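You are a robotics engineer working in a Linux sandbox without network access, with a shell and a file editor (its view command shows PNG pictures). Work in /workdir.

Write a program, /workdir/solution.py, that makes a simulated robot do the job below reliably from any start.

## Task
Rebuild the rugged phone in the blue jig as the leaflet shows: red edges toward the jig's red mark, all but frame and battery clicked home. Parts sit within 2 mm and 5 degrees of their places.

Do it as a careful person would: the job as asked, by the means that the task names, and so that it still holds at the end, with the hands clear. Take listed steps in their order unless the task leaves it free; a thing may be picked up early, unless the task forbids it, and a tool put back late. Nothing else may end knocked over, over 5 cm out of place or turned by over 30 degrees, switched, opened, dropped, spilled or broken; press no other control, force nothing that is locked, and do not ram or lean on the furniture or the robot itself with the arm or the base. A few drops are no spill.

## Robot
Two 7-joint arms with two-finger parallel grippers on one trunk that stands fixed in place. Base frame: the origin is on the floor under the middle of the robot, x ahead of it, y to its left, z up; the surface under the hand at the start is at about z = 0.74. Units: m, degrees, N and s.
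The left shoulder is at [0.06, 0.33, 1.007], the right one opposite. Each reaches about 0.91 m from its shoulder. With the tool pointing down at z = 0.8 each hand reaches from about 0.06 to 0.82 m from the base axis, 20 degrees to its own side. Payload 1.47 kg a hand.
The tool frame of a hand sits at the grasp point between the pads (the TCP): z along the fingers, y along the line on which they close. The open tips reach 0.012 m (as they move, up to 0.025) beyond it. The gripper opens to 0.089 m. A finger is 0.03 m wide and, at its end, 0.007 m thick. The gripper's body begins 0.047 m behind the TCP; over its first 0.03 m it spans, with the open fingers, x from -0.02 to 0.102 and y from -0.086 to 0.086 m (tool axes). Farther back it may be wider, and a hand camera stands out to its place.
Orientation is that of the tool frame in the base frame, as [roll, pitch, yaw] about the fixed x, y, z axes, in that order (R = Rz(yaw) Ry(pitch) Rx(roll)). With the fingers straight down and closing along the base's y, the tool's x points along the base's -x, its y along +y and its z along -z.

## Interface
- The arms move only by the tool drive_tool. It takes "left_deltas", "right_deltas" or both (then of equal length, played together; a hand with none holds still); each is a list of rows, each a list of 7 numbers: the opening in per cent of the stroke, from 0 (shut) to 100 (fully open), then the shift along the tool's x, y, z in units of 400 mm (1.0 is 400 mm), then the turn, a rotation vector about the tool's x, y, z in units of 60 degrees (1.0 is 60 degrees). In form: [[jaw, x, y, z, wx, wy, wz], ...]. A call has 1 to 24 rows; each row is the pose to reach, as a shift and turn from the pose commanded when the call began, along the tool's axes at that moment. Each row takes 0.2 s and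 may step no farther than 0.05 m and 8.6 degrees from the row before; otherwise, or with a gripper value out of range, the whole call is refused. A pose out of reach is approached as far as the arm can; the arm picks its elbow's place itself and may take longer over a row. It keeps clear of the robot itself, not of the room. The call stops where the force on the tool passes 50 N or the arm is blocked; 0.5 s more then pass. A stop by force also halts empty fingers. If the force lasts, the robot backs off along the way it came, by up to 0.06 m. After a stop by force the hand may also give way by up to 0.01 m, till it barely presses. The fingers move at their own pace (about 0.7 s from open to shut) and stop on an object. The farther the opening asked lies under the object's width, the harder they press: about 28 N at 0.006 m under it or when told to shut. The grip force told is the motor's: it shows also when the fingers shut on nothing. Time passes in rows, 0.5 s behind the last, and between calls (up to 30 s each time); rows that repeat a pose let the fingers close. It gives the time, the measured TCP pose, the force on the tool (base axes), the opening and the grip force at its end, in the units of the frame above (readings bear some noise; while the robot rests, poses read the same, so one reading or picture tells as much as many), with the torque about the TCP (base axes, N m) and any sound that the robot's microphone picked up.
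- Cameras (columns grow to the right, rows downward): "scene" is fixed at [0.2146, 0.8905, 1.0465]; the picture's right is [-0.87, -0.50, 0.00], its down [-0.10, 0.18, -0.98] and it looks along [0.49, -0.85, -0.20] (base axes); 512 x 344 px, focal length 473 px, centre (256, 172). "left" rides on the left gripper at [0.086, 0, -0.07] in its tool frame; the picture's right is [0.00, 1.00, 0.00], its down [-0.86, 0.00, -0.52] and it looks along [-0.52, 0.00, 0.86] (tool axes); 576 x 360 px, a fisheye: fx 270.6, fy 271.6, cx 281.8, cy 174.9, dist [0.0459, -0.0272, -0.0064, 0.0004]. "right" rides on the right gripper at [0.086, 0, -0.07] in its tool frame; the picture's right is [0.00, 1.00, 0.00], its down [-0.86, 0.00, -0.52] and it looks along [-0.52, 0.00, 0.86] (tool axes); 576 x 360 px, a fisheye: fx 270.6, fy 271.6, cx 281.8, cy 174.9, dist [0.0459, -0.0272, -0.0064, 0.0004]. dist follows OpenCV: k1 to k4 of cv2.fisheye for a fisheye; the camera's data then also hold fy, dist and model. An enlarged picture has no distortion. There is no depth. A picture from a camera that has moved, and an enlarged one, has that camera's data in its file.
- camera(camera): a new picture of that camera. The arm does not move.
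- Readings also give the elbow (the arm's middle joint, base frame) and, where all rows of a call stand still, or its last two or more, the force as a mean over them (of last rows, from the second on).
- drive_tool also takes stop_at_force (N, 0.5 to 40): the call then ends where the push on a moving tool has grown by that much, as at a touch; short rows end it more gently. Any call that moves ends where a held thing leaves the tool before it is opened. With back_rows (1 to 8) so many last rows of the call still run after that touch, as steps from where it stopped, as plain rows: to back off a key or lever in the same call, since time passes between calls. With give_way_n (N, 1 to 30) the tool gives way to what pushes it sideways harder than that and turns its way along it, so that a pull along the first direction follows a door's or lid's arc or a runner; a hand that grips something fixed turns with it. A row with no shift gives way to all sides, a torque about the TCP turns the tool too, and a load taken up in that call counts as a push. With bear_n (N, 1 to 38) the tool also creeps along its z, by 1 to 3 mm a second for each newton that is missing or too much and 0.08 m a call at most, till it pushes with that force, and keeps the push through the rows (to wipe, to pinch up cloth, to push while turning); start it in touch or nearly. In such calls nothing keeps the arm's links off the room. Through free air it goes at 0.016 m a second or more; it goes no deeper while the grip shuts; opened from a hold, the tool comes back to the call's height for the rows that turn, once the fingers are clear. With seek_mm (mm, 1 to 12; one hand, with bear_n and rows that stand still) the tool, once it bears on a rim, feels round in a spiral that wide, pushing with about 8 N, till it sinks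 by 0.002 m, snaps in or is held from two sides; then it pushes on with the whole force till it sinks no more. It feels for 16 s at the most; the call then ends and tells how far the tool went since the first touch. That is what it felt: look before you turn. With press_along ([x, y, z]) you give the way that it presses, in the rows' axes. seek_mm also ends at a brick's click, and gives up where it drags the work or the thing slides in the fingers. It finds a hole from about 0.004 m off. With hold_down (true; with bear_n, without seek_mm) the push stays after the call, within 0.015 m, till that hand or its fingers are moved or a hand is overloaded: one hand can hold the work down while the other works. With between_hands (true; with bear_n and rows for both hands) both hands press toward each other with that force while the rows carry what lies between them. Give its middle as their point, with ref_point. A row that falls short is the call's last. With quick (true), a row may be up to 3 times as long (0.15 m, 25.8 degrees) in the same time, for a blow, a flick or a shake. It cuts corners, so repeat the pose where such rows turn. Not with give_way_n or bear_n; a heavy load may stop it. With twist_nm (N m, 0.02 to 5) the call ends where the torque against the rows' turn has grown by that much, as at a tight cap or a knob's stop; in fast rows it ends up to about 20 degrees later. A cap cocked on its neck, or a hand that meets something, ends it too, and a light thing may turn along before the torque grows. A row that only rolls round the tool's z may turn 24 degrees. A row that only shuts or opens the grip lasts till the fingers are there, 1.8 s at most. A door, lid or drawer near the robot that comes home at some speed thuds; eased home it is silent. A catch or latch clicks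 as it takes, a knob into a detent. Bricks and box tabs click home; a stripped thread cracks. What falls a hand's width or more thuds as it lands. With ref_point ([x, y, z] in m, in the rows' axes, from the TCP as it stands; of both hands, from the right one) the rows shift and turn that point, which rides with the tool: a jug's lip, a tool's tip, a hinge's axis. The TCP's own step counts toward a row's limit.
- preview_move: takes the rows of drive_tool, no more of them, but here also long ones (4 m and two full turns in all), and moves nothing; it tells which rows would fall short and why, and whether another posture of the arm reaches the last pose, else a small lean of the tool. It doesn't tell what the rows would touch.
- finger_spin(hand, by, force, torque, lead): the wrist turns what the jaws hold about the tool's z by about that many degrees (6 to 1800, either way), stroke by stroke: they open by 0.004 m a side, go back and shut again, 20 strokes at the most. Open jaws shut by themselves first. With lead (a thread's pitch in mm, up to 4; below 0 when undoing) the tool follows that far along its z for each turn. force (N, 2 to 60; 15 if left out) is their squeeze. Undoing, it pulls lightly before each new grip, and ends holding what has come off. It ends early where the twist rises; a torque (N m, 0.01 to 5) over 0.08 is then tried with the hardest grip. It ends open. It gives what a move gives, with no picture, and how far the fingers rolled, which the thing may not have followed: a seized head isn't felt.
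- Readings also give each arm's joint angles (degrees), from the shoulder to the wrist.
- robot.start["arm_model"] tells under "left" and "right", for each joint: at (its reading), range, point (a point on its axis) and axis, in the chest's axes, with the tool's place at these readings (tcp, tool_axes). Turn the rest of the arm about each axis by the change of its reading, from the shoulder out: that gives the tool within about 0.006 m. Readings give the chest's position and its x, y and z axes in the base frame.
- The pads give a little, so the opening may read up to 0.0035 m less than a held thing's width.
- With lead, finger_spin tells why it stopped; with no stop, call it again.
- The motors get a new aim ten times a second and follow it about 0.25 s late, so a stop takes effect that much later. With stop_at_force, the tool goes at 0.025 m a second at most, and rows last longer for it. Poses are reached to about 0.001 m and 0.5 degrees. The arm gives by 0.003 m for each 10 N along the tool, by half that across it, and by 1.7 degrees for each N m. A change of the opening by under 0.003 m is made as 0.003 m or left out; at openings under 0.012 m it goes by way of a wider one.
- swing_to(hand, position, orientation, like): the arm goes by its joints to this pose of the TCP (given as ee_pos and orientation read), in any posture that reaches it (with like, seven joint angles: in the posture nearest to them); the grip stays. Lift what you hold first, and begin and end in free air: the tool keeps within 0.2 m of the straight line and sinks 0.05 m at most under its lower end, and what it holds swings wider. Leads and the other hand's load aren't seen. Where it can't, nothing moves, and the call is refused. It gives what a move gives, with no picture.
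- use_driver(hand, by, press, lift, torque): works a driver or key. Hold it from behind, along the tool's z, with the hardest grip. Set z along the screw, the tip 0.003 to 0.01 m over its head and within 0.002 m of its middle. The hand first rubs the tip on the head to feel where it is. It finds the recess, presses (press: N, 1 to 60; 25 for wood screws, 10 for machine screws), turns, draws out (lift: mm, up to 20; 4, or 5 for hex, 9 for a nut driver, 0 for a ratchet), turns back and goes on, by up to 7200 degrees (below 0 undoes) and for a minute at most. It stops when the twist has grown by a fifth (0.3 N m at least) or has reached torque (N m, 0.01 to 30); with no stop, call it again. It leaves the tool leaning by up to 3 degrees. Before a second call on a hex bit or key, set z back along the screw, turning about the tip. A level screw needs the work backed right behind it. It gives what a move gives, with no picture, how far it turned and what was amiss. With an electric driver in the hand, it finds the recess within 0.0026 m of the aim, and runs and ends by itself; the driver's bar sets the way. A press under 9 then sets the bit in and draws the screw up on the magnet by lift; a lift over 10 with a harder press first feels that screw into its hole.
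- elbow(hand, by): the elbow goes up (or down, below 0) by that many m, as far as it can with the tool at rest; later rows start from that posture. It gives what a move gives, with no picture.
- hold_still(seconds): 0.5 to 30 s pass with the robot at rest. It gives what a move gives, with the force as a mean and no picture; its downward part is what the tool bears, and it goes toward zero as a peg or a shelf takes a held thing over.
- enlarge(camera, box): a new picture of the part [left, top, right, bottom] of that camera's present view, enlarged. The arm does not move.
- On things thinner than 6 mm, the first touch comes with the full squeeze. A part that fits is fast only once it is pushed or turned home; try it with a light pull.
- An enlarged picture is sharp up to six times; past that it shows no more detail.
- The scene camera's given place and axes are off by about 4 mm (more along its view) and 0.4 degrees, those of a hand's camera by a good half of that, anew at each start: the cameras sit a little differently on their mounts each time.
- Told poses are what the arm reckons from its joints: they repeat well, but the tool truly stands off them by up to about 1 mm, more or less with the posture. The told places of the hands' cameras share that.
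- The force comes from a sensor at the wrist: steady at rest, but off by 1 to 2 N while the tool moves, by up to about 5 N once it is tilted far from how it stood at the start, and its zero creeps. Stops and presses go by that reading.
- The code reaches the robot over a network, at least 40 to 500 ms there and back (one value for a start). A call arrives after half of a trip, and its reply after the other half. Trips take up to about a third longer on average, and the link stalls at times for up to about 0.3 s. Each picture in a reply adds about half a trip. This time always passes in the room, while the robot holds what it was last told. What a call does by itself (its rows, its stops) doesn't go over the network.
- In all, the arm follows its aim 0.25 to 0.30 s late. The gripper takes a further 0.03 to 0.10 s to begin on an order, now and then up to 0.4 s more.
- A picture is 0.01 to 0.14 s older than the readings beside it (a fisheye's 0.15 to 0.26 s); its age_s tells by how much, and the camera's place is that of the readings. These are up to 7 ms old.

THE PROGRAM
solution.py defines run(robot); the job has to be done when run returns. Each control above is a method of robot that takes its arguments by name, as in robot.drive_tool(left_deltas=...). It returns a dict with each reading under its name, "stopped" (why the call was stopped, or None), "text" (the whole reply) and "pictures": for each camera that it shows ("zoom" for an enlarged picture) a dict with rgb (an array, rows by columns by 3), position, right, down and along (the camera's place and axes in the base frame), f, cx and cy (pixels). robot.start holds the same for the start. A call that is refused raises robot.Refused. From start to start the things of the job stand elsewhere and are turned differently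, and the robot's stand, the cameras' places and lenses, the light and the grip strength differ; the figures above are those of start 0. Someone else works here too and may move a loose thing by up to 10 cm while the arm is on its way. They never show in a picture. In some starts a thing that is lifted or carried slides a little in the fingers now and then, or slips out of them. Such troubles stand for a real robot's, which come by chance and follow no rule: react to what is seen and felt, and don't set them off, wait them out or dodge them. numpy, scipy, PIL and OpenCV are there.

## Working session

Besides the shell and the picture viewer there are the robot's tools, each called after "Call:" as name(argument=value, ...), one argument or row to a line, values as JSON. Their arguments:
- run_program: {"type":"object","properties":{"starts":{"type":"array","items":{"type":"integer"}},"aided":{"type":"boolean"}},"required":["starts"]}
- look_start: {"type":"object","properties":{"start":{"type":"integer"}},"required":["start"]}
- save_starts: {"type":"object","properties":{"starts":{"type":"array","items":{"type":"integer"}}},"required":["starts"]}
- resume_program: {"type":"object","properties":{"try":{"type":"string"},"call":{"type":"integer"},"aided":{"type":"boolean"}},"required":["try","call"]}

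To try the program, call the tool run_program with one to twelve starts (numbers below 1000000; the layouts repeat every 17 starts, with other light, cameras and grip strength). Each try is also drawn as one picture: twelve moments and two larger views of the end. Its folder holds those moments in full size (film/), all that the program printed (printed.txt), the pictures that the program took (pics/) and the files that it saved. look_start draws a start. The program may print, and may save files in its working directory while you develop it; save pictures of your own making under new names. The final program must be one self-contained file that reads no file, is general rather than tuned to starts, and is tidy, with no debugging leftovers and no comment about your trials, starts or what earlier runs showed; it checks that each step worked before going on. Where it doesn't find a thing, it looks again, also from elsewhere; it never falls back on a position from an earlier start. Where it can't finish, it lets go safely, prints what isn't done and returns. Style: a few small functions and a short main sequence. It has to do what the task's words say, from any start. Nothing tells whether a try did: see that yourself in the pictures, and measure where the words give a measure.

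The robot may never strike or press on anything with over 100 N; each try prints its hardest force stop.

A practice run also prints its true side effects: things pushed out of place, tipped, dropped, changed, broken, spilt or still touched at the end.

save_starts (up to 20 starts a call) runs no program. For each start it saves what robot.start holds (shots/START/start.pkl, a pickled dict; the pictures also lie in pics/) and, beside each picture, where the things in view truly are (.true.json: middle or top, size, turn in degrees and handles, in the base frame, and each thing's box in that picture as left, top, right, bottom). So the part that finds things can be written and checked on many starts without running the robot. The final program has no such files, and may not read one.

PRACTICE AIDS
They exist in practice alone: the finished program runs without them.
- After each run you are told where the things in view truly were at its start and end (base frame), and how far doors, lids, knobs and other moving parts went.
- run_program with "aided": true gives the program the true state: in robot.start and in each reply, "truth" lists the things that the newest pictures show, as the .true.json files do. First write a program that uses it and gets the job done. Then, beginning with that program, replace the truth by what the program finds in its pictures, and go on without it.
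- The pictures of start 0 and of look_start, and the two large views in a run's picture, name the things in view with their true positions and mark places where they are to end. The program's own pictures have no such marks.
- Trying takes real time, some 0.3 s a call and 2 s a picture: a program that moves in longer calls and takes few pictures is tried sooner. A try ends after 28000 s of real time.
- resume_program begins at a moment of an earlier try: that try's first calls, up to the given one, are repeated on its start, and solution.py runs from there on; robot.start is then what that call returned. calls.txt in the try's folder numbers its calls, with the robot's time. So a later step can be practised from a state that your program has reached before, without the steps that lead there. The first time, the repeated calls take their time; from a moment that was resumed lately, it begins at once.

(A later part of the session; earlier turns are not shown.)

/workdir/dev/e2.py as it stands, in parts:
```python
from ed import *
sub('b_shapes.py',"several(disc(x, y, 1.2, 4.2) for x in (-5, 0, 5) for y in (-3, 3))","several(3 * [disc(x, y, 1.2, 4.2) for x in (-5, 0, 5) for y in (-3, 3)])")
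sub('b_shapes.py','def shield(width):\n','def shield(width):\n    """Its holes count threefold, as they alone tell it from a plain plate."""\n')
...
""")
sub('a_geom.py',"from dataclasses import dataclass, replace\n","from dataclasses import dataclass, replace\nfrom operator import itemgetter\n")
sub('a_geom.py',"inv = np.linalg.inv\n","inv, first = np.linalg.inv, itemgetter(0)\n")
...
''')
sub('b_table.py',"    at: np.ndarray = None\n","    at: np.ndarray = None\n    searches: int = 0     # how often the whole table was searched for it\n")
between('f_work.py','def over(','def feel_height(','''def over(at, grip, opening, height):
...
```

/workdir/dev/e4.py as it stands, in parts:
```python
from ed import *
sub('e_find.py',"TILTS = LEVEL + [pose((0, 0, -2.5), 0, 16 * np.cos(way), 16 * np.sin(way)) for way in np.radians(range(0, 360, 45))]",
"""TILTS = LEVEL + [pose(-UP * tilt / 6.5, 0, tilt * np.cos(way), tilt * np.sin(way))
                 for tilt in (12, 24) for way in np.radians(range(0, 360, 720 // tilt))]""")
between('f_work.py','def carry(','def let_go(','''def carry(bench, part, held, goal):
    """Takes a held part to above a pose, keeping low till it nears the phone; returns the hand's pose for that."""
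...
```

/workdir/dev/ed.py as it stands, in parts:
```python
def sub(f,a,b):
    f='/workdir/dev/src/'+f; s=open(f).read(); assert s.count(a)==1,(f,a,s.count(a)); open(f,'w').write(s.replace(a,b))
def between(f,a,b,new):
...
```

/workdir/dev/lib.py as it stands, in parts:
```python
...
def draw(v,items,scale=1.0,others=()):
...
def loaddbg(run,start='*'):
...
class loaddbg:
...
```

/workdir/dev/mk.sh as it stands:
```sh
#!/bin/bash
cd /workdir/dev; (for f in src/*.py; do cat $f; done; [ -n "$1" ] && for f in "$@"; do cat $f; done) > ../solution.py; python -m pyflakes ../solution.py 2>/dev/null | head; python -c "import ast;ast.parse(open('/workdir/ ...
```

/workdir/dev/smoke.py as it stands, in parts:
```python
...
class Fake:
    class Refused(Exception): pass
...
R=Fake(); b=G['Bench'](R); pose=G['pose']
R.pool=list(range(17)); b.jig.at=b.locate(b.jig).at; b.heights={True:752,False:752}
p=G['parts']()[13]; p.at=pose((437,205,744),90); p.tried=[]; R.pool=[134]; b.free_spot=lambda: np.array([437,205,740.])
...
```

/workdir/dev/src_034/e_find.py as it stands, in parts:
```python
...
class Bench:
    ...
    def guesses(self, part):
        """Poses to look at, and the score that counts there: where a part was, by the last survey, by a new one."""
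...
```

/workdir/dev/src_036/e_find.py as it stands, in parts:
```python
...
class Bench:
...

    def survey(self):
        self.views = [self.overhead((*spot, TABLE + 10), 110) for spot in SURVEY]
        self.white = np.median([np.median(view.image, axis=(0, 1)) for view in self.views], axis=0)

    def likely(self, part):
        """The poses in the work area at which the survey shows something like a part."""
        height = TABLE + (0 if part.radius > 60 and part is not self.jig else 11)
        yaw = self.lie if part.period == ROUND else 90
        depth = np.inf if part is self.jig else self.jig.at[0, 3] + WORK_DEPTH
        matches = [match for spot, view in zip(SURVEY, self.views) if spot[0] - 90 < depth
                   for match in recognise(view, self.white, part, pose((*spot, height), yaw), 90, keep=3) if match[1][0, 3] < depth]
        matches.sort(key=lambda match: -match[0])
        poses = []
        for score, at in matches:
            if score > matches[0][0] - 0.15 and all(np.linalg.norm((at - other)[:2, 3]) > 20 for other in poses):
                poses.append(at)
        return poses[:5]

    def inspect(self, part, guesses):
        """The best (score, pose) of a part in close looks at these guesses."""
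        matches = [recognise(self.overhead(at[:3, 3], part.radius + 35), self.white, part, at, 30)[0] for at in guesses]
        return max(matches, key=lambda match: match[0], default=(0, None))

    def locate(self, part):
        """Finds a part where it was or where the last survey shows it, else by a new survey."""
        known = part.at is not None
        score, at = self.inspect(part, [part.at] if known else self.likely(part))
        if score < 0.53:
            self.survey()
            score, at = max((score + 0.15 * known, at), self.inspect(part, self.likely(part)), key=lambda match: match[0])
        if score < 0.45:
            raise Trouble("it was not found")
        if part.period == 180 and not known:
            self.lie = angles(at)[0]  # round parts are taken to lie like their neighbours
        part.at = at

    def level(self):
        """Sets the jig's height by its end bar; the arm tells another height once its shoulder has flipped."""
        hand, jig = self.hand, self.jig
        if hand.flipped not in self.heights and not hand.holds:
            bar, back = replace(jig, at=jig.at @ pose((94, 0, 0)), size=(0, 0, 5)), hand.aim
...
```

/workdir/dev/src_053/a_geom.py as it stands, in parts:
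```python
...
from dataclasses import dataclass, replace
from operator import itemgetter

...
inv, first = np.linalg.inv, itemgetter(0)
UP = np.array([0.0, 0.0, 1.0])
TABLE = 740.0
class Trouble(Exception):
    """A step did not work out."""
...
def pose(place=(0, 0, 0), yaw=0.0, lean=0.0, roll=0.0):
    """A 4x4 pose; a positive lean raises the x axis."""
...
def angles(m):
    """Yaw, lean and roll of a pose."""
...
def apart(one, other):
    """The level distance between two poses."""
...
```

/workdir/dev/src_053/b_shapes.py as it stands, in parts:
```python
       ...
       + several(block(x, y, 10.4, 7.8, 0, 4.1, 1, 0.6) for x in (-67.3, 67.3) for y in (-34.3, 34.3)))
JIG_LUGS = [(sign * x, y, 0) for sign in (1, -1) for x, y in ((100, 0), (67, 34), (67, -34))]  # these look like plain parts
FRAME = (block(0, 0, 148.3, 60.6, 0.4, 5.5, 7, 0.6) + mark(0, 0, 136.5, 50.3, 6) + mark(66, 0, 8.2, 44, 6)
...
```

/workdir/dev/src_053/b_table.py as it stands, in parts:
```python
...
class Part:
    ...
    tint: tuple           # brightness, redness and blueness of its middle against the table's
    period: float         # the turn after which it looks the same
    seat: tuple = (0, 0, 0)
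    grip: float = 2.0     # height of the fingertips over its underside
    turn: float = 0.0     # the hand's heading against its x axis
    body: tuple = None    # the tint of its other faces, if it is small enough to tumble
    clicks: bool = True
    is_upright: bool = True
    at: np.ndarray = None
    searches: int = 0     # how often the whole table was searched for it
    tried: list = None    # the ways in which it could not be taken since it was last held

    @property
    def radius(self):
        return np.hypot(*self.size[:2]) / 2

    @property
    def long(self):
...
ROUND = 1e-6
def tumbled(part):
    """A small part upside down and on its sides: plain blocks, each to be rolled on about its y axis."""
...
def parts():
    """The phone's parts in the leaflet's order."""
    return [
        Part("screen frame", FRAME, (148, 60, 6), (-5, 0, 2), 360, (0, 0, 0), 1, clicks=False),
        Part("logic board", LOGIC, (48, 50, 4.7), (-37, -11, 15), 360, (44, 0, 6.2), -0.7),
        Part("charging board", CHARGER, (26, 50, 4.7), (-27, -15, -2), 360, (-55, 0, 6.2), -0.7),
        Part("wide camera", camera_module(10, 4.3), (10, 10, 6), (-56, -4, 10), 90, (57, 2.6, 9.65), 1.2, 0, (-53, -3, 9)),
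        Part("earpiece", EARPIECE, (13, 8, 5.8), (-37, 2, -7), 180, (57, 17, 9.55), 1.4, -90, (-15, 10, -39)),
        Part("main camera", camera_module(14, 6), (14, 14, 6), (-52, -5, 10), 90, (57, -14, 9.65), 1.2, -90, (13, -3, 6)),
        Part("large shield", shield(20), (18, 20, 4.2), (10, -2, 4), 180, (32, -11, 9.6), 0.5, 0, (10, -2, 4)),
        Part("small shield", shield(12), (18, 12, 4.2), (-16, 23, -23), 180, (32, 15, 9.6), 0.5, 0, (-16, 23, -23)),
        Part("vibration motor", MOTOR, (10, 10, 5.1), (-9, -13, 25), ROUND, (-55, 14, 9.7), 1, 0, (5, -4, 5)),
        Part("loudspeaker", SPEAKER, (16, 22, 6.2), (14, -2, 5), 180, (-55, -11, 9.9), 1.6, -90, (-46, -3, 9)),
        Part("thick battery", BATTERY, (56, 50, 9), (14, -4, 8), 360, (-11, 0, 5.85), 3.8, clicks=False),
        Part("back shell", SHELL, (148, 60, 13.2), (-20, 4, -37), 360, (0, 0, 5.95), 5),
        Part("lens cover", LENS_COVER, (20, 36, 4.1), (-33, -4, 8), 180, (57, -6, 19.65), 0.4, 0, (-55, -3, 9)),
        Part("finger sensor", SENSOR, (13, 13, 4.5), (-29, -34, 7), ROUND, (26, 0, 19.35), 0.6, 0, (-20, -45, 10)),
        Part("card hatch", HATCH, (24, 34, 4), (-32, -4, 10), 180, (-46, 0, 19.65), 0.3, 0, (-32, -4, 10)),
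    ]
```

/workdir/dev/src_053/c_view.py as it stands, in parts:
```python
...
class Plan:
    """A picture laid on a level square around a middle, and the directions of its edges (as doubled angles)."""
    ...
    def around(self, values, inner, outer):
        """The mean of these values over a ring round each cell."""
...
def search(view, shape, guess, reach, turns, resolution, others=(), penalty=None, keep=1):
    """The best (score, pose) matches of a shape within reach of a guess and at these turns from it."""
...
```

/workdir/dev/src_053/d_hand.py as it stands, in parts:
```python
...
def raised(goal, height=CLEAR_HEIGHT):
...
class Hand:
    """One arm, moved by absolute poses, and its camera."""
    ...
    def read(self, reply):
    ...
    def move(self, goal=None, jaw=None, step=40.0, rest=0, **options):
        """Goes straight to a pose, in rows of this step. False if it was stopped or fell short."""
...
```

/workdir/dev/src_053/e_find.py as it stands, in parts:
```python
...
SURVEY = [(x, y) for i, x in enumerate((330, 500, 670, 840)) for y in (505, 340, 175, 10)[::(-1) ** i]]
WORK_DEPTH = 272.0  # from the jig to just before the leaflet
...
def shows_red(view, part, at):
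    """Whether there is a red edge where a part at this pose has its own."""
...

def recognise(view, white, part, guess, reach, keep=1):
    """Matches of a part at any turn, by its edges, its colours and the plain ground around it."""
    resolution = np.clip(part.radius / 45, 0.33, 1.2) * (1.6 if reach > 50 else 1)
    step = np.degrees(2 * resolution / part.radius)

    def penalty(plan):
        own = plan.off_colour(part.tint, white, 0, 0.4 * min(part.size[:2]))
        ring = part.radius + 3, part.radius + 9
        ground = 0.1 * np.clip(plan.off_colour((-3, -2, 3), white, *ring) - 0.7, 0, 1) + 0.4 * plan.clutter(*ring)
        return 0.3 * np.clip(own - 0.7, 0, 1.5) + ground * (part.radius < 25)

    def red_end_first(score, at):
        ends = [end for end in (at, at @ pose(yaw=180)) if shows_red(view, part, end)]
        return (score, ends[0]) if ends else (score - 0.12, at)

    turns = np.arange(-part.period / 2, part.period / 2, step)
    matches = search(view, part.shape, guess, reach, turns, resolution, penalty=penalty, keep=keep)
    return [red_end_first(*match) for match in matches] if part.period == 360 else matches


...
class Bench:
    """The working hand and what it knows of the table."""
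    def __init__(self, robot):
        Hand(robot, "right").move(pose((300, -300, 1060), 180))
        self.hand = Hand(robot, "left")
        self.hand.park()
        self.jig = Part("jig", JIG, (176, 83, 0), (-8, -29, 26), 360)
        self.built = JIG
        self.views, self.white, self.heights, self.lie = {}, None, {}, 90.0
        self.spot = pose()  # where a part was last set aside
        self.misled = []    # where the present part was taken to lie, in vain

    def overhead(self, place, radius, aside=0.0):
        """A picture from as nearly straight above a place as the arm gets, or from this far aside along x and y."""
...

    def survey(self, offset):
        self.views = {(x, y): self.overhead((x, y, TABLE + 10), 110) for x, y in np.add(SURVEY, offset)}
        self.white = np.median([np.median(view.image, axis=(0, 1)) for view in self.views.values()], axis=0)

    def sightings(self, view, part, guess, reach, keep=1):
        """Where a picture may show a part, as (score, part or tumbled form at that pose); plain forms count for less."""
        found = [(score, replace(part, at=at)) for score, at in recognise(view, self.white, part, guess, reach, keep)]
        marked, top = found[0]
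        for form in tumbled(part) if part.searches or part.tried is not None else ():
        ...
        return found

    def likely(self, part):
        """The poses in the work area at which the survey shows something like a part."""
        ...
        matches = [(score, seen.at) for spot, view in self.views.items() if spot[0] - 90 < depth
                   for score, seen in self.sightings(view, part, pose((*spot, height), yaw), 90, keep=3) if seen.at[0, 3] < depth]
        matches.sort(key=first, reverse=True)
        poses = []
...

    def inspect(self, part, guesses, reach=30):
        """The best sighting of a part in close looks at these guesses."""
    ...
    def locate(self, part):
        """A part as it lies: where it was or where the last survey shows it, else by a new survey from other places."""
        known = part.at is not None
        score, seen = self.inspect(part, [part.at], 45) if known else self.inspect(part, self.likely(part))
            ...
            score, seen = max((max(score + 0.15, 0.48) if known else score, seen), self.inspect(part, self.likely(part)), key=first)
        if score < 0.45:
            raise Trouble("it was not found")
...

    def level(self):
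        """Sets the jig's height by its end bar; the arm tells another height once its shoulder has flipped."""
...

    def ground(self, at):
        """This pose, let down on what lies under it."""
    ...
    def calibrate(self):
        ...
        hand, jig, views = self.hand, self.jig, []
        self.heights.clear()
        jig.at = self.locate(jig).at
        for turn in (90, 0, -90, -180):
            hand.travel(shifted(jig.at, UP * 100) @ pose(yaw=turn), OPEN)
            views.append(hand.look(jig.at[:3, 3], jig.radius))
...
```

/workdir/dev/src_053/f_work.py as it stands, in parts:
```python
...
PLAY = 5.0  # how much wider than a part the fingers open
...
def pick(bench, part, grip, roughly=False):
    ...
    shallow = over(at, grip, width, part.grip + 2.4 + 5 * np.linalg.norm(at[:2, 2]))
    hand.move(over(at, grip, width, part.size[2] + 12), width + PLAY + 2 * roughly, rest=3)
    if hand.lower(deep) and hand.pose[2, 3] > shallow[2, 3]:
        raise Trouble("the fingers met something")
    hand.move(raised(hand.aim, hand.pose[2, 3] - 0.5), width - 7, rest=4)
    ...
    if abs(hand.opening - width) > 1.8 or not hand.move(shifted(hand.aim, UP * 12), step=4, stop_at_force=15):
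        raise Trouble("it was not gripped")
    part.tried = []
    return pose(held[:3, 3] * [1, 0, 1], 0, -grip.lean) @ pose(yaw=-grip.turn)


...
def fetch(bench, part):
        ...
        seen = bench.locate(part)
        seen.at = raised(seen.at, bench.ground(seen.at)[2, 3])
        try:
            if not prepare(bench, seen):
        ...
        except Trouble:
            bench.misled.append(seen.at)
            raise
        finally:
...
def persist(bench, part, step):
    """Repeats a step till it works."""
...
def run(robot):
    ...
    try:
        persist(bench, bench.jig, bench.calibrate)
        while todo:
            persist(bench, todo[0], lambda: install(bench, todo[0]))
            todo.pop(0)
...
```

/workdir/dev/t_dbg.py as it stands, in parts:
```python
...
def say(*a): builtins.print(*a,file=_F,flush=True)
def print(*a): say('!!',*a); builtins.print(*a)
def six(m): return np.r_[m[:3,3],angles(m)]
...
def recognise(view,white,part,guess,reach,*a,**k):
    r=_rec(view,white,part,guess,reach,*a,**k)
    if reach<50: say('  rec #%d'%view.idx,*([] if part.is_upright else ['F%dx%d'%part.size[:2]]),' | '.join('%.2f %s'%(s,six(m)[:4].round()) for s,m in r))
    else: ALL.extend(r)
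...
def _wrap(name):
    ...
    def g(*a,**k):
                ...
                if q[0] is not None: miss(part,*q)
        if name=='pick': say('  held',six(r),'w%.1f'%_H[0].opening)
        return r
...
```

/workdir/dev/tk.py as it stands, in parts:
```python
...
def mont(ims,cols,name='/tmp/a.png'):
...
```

```bash
cd /workdir/dev; cat > /tmp/e.py <<'E'
import sys; sys.path.insert(0,'/workdir/dev')
from ed import *
f='b_table.py'
sub(f,'1.2, 0, (-53, -3, 9))','1.2, 0, (-45, -4, 9))')
sub(f,'(-15, 10, -39))','(-9, 9, -37))')
sub(f,'(13, -3, 6))','(16, -2, 5))')
sub(f,'0.5, 0, (10, -2, 4))','0.5, 0, (14, -2, 5))')
sub(f,'(5, -4, 5))','(18, -3, 6))')
sub(f,'(-20, -45, 10))','(-15, -53, 8))')
sub(f,'    at: np.ndarray = None\n','    at: np.ndarray = None  # where it was last seen or left\n')
f='e_find.py'
sub(f,'''        self.misled = []    # where the present part was taken to lie, in vain
''','''        self.decoys = []    # where there are things that look like tumbled parts
        self.misled = []    # where the present part was taken to lie, in vain
''')
between(f,'    def sightings(','    def likely(','''    def take_stock(self, parts):
        """Notes where the survey shows the parts; their stands and the jig's lugs are not to be taken for one."""
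        for part in parts:
            part.at = self.likely(part)[0]
        self.decoys = [part.at for part in parts] + [self.jig.at @ pose(place) for place in JIG_LUGS]

    def sightings(self, view, part, guess, reach):
        """Where a picture may show a part, as (score, part or tumbled form at that pose); plain forms count for less."""
        found = [(score, replace(part, at=at)) for score, at in recognise(view, self.white, part, guess, reach)]
        marked, top = found[0]
        for form in tumbled(part) if part.searches or part.tried is not None else ():
            for score, at in recognise(view, self.white, form, guess, reach):
                doubts = sum(apart(at, decoy) < 6 for decoy in self.misled + 3 * self.decoys)
                if marked < 0.63 * score or apart(at, top.at) > part.radius:
                    found.append((0.8 * score - 0.08 * doubts, replace(form, at=at)))
        return found

''')
sub(f,'pose((*spot, height), yaw), 90, keep=3) if','pose((*spot, height), yaw), 90) if')
sub(f,'def recognise(view, white, part, guess, reach, keep=1):\n    """Matches of a part at any turn, by its edges, its colours and the plain ground around it."""',
      'def recognise(view, white, part, guess, reach):\n    """The best matches of a part at any turn, by its edges, its colours and the plain ground around it."""')
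sub(f,'penalty=penalty, keep=keep)','penalty=penalty, keep=1 + 2 * (reach > part.radius / 2 + 20))')
between(f,'        known = part.at is not None','        if score < 0.45:','''        known, last = part.tried is not None, [] if part.at is None else [part.at]
        score, seen = self.inspect(part, last, 45) if known else self.inspect(part, self.likely(part))
        if score < 0.53:
            self.survey((0, 45, -45)[part.searches % 3])
            part.searches += 1
            score, seen = self.inspect(part, last, 45)
            score, seen = max((max(score + 0.15, 0.48 * known), seen), self.inspect(part, self.likely(part)), key=first)
''')
f='f_work.py'
sub(f,'''width + PLAY + 2 * roughly, rest=3)
''','''width + PLAY + 2 * roughly, rest=3)
    unloaded = hand.force[2]
''')
sub(f,'''        raise Trouble("it was not gripped")
''','''        raise Trouble("it was not gripped")
    if roughly and part.body and hand.move(rest=3) and hand.force[2] < unloaded - 0.7:
        raise Trouble("what was gripped is too heavy for it")
''')
sub(f,'        seen.at = raised(seen.at, bench.ground(seen.at)[2, 3])\n','        seen.at = place = raised(seen.at, bench.ground(seen.at)[2, 3])\n')
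sub(f,'bench.misled.append(seen.at)','bench.misled.append(place)')
sub(f,'''        persist(bench, bench.jig, bench.calibrate)
''','''        persist(bench, bench.jig, bench.calibrate)
        bench.take_stock(todo)
''')
E
python3 /tmp/e.py; sed -i 's/seen.at = place = raised/seen.at = sighted = raised/; s/bench.misled.append(place)/bench.misled.append(sighted)/' src/f_work.py; grep -n "keep" src/*.py
```

```text
src/c_view.py:99:def search(view, shape, guess, reach, turns, resolution, others=(), penalty=None, keep=1):
src/c_view.py:122:    for _ in range(keep):
src/c_view.py:132:    along = (ahead - start) / np.linalg.norm(ahead - start, axis=1, keepdims=True)
src/e_find.py:36:    matches = search(view, part.shape, guess, reach, turns, resolution, penalty=penalty, keep=1 + 2 * (reach > part.radius / 2 + 20))
src/f_work.py:76:    """Takes a held part to above a pose, keeping low till it nears the phone; returns the hand's pose for that."""
src/f_work.py:244:    """This turn of the grip or the opposite one: that which suits the wrist and keeps the camera toward the jig."""
```

```bash
cd /workdir/dev; sed -i 's/keep=1 + 2 \* (reach > part.radius \/ 2 + 20))/keep=3)/' src/e_find.py; cat > top1.py <<'E'
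import glob,re,collections
n=0; low=collections.defaultdict(list)
for d in sorted(glob.glob('/workdir/runs/04[0-9]_start*')+glob.glob('/workdir/runs/053_start*')):
    try: S=open(d+'/dbg.txt').read().split('\n== install ')[2:]
    except: continue
    for s in S:
        L=s.split('\n'); name=L[0].split(' t')[0]
        if len(L)<3 or not L[1].startswith('  rec all'): continue
        sv=[float(x) for x in re.findall(r'(-?\d\.\d\d) \[',L[1])]
        cl=[]
        for l in L[2:]:
            if not l.startswith('  rec #'): break
            if ' F' not in l: cl.append(float(l.split()[2]))
        if not cl: continue
        n+=1; low[name].append(max(cl))
        if cl[0]<max(cl)-0.02 or max(cl)<0.55: print(d.split('/')[-1],name,sv,cl)
print(n)
for k,v in low.items(): v.sort(); print(k,v[:5],v[len(v)//2])
E
python3 top1.py
```

```text
049_start42 charging board [0.58] [0.46]
053_start2 large shield [0.56] [0.23]
053_start7 large shield [0.29, 0.29, 0.26, 0.26, 0.23] [0.28, 0.3, 0.24, 0.23, 0.19]
053_start8 charging board [0.6] [0.46]
604
logic board [0.61, 0.62, 0.62, 0.62, 0.62] 0.64
charging board [0.46, 0.46, 0.64, 0.65, 0.65] 0.67
wide camera [0.68, 0.7, 0.71, 0.72, 0.72] 0.74
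earpiece [0.8, 0.8, 0.8, 0.8, 0.81] 0.84
main camera [0.61, 0.62, 0.62, 0.62, 0.62] 0.65
large shield [0.23, 0.3, 0.59, 0.61, 0.62] 0.65
small shield [0.6, 0.61, 0.62, 0.62, 0.63] 0.67
vibration motor [0.68, 0.7, 0.72, 0.73, 0.73] 0.8
loudspeaker [0.81, 0.84, 0.86, 0.86, 0.87] 0.89
thick battery [0.77, 0.79, 0.79, 0.8, 0.8] 0.83
back shell [0.69, 0.69, 0.7, 0.71, 0.71] 0.73
lens cover [0.73, 0.73, 0.76, 0.77, 0.77] 0.8
finger sensor [0.82, 0.82, 0.83, 0.83, 0.83] 0.86
card hatch [0.67, 0.71, 0.71, 0.71, 0.72] 0.74
screen frame [0.77, 0.78, 0.78, 0.78, 0.78] 0.8
```

```bash
cd /workdir/dev; python3 sec.py 49 42 'charging' | head -8;  python3 sec.py 53 8 'charging' | head -8
```

```text
install charging board t265 J [-125. -37. 123. 115. 41. 50. 65.]
 rec all 0.58 [682. 81. 751. 93.]
 rec #31 0.46 [682. 81. 751. 94.]
 rec all 0.59 [682. 81. 751. 93.]
 rec #48 0.51 [681. 81. 751. 94.]
 pick charging board t335 J [-35. 26. 72. 108. -58. 48. 64.] Grip(turn=0.0, lean=0.0)
 t350 [681.5 81.3 779.6 94.3 0.2 0.1] F [0. 0.4 1.] w0.0 touch
 z 750.80
install charging board t237 J [-124. -39. 121. 114. 44. 52. 64.]
 rec all 0.60 [683. 79. 751. 93.]
 rec #31 0.46 [682. 79. 751. 94.]
 rec all 0.62 [683. 79. 751. 93.]
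 rec #48 0.43 [682. 79. 751. 94.]
 LOCATED upright [682. 79. 751. 94.]
 pick charging board t300 J [-22. 16. 53. 110. -45. 40. 57.] Grip(turn=0.0, lean=0.0)
 t314 [682.8 79.4 780.4 94.3 0.3 0.] F [0. 0.1 1.1] w0.0 touch
```

```bash
cd /workdir/dev; cat > v_.py <<'E'
from lib import *
ims=[]
for r,s in ((49,'42'),(53,'8')):
    A=loaddbg(r,s); w=np.median([np.median(v.image,axis=(0,1)) for v in A[0:16]],axis=0); p=parts()[2]
    for i in (31,48):
        v=A[i]; sc,at=recognise(v,w,p,pose((682,80,751),90),30)[0]
        raw=search(v,p.shape,at,3,[0],0.63)[0][0]
        pl=Plan(v,at[:3,3]+UP*3,40,0.63)
        col=pl.around(100*np.log((pl.image+1)/w),0,0.4*26)[40,40]@np.float32([[1/3,1,0],[1/3,-1,-1],[1/3,0,1]])
        print(sc,raw,col,shows_red(v,p,at),shows_red(v,p,at@pose(yaw=180)))
        ims.append(draw(v,[],400/576))
mont(ims[:3],3)
E
python3 v_.py
```

```text
0.4467409169692818 0.7253724932670593 [ 4.76 -5.99  6.37] True False
0.4817091729581221 0.7314838767051697 [ 0.01 -6.16  6.3 ] True False
0.4575514402532889 0.7183849215507507 [ 2.5  -5.69  6.06] True False
0.44243303433690356 0.716117262840271 [ 3.94 -5.6   6.14] True False
```

View /tmp/a.png

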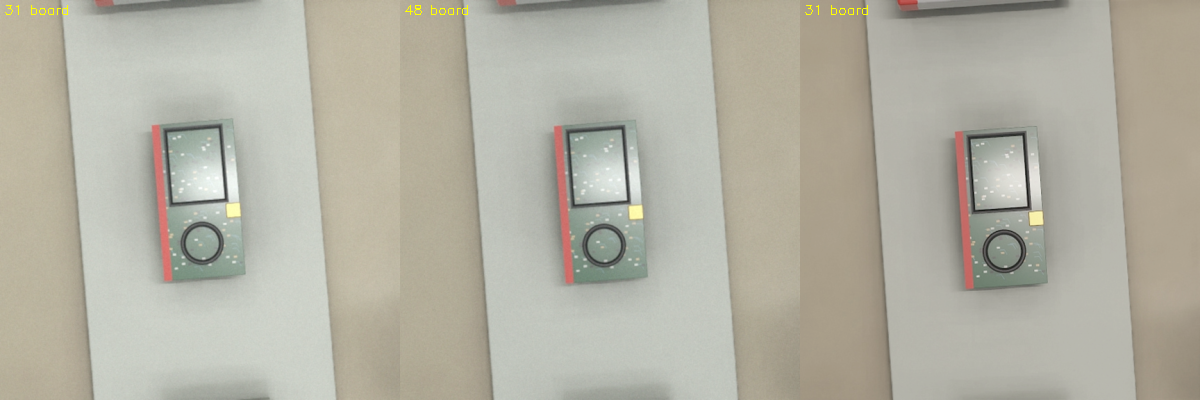

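```bash
cd /workdir/dev; cat > /tmp/e.py <<'E'
import sys; sys.path.insert(0,'/workdir/dev')
from ed import *
f='b_table.py'
sub(f,'''    at: np.ndarray = None  # where it was last seen or left
    searches: int = 0     # how often the whole table was searched for it
    tried: list = None    # the ways in which it could not be taken since it was last held
''','''    at: np.ndarray = None  # where it was last seen or left
    tried: list = None    # once it may have been disturbed: the ways of taking it that failed since it was last held
''')
f='e_find.py'
sub(f,'self.views, self.white, self.heights, self.lie = {}, None, {}, 90.0','self.views, self.white, self.heights, self.offsets = {}, None, {}, cycle((0, 45, -45))')
between(f,'    def survey(','    def level(','''    def survey(self):
        """Pictures of the whole table, each time from other places."""
        self.views = {(x, y): self.overhead((x, y, TABLE + 10), 110) for x, y in np.add(SURVEY, next(self.offsets))}
        self.white = np.median([np.median(view.image, axis=(0, 1)) for view in self.views.values()], axis=0)

    def sightings(self, view, part, guess, reach):
        """Where a picture may show a part, as (score, part or tumbled form at that pose); plain forms count for less."""
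        found = [(score, replace(part, at=at)) for score, at in recognise(view, self.white, part, guess, reach)]
        marked, top = found[0]
        for form in () if part.tried is None else tumbled(part):
            for score, at in recognise(view, self.white, form, guess, reach):
                doubts = sum(apart(at, decoy) < 6 for decoy in self.misled + 3 * self.decoys)
                if marked < 0.63 * score or apart(at, top.at) > part.radius:
                    found.append((0.8 * score - 0.08 * doubts, replace(form, at=at)))
        return found

    def likely(self, part):
        """The poses in the work area at which the survey shows something like a part, the best first."""
        height = TABLE + (12.5 if part is self.jig else 0 if part.long else 11)
        depth = np.inf if part is self.jig else self.jig.at[0, 3] + WORK_DEPTH
        matches = [(score, seen.at) for spot, view in self.views.items() if spot[0] - 90 < depth
                   for score, seen in self.sightings(view, part, pose((*spot, height), 90), 90) if seen.at[0, 3] < depth]
        matches.sort(key=first, reverse=True)
        poses = []
        for score, at in matches:
            if score > matches[0][0] - 0.15 and all(apart(at, other) > 20 for other in poses):
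                poses.append(at)
        return poses[:5]

    def take_stock(self, parts):
        """Notes where the survey shows the parts; a round one is taken to lie like the one before it."""
        for index, part in enumerate(parts):
            part.at = self.likely(part)[0]
            if part.period == ROUND:
                part.at = pose(part.at[:3, 3], angles(parts[index - 1].at)[0])
        self.decoys = [part.at for part in parts] + [self.jig.at @ pose(place) for place in JIG_LUGS]

    def inspect(self, part, guesses, reach):
        """The best sighting of a part in close looks at these guesses."""
        return max((match for at in guesses
                    for match in self.sightings(self.overhead(at[:3, 3], part.radius + reach + 5), part, at, reach)), key=first)

    def locate(self, part):
        """A part as it lies: near where it was, else where a new survey shows it."""
        score, seen = self.inspect(part, [part.at], 30 if part.tried is None else 45)
        if score < 0.53:
            self.survey()
            near = max(score + 0.15, 0 if part.tried is None else 0.48), seen
            score, seen = max(near, self.inspect(part, self.likely(part), 30), key=first)
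        if score < 0.45:
            part.tried = []
            raise Trouble("it was not found")
        return seen

''')
sub(f,'''        self.decoys = []    # where there are things that look like tumbled parts
''','''        self.decoys = []    # the parts' stands and the jig's lugs, which look like tumbled parts
''')
sub(f,'''        self.heights.clear()
''','''        self.heights.clear()
        self.survey()
        jig.at = self.likely(jig)[0]
''')
sub('a_geom.py','from operator import','from itertools import cycle\nfrom operator import')
sub('b_shapes.py','''(67, -34))]  # these look like plain parts''','''(67, -34))]''')
E
python3 /tmp/e.py; cat >> t_dbg.py <<'E'
_ts=Bench.take_stock
def take_stock(self,parts):
    t=time.process_time(); _ts(self,parts); say('  stock cpu',time.process_time()-t)
Bench.take_stock=take_stock
E
python3 - <<'E'
s=open('/workdir/dev/t_dbg.py').read()
s=s.replace("if name=='pick': say('  held',six(r),'w%.1f'%_H[0].opening)","if name=='pick': say('  held',six(r),'w%.1f'%_H[0].opening,'F',_H[0].force,'before',_FB[0])")
s=s.replace("' | '.join('%.2f %s'%(s,six(m)[:4].round()) for s,m in r))","' | '.join('%.2f %s'%(s,six(m)[:4].round()) for s,m in r[:2]))")
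s+='''
_FB=[0]; _lower=Hand.lower
def lower(self,goal,beyond=0.0):
    if not beyond: _FB[0]=self.force
    return _lower(self,goal,beyond)
Hand.lower=lower
'''
open('/workdir/dev/t_dbg.py','w').write(s)
s=open('/workdir/dev/smoke.py').read()
s=s.replace("R.pool=list(range(17)); b.jig.at=b.locate(b.jig).at;","R.pool=list(range(17)); b.survey(); b.jig.at=b.likely(b.jig)[0]; b.jig.at=b.locate(b.jig).at; PP=G['parts'](); b.take_stock(PP); print([G['angles'](p.at)[0].round() for p in PP]);")
open('/workdir/dev/smoke.py','w').write(s)
E
./mk.sh t_dbg.py t_drop.py; mkdir -p /tmp/smoke; time python3 smoke.py; grep 'stock\|held' /tmp/smoke/dbg.txt | head
```

```text
[np.float64(125.0), np.float64(89.0), np.float64(89.0), np.float64(96.0), np.float64(95.0), np.float64(94.0), np.float64(94.0), np.float64(95.0), np.float64(95.0), np.float64(93.0), np.float64(89.0), np.float64(152.0), np.float64(94.0), np.float64(94.0), np.float64(94.0)]
trouble it does not lie loose where it was seen
  stock cpu 97.17262905300001
real	1m51.523s
user	1m51.066s
sys	0m0.691s
```

```bash
cd /workdir/dev; python3 - <<'E'
s=open('/workdir/dev/t_drop.py').read()
s=s.replace("SEED=3","SEED=4").replace("<4500","<3900")
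s+='''
_loc2=Bench.locate
def locate(self,part):
    if self.hand.reply['clock']>5000: raise self.hand.robot.Refused('TEST: time')
    return _loc2(self,part)
Bench.locate=locate
'''
open('/workdir/dev/t_drop.py','w').write(s)
E
cp -r src src_054; ./mk.sh t_dbg.py t_drop.py
```

```text
(no output)
```

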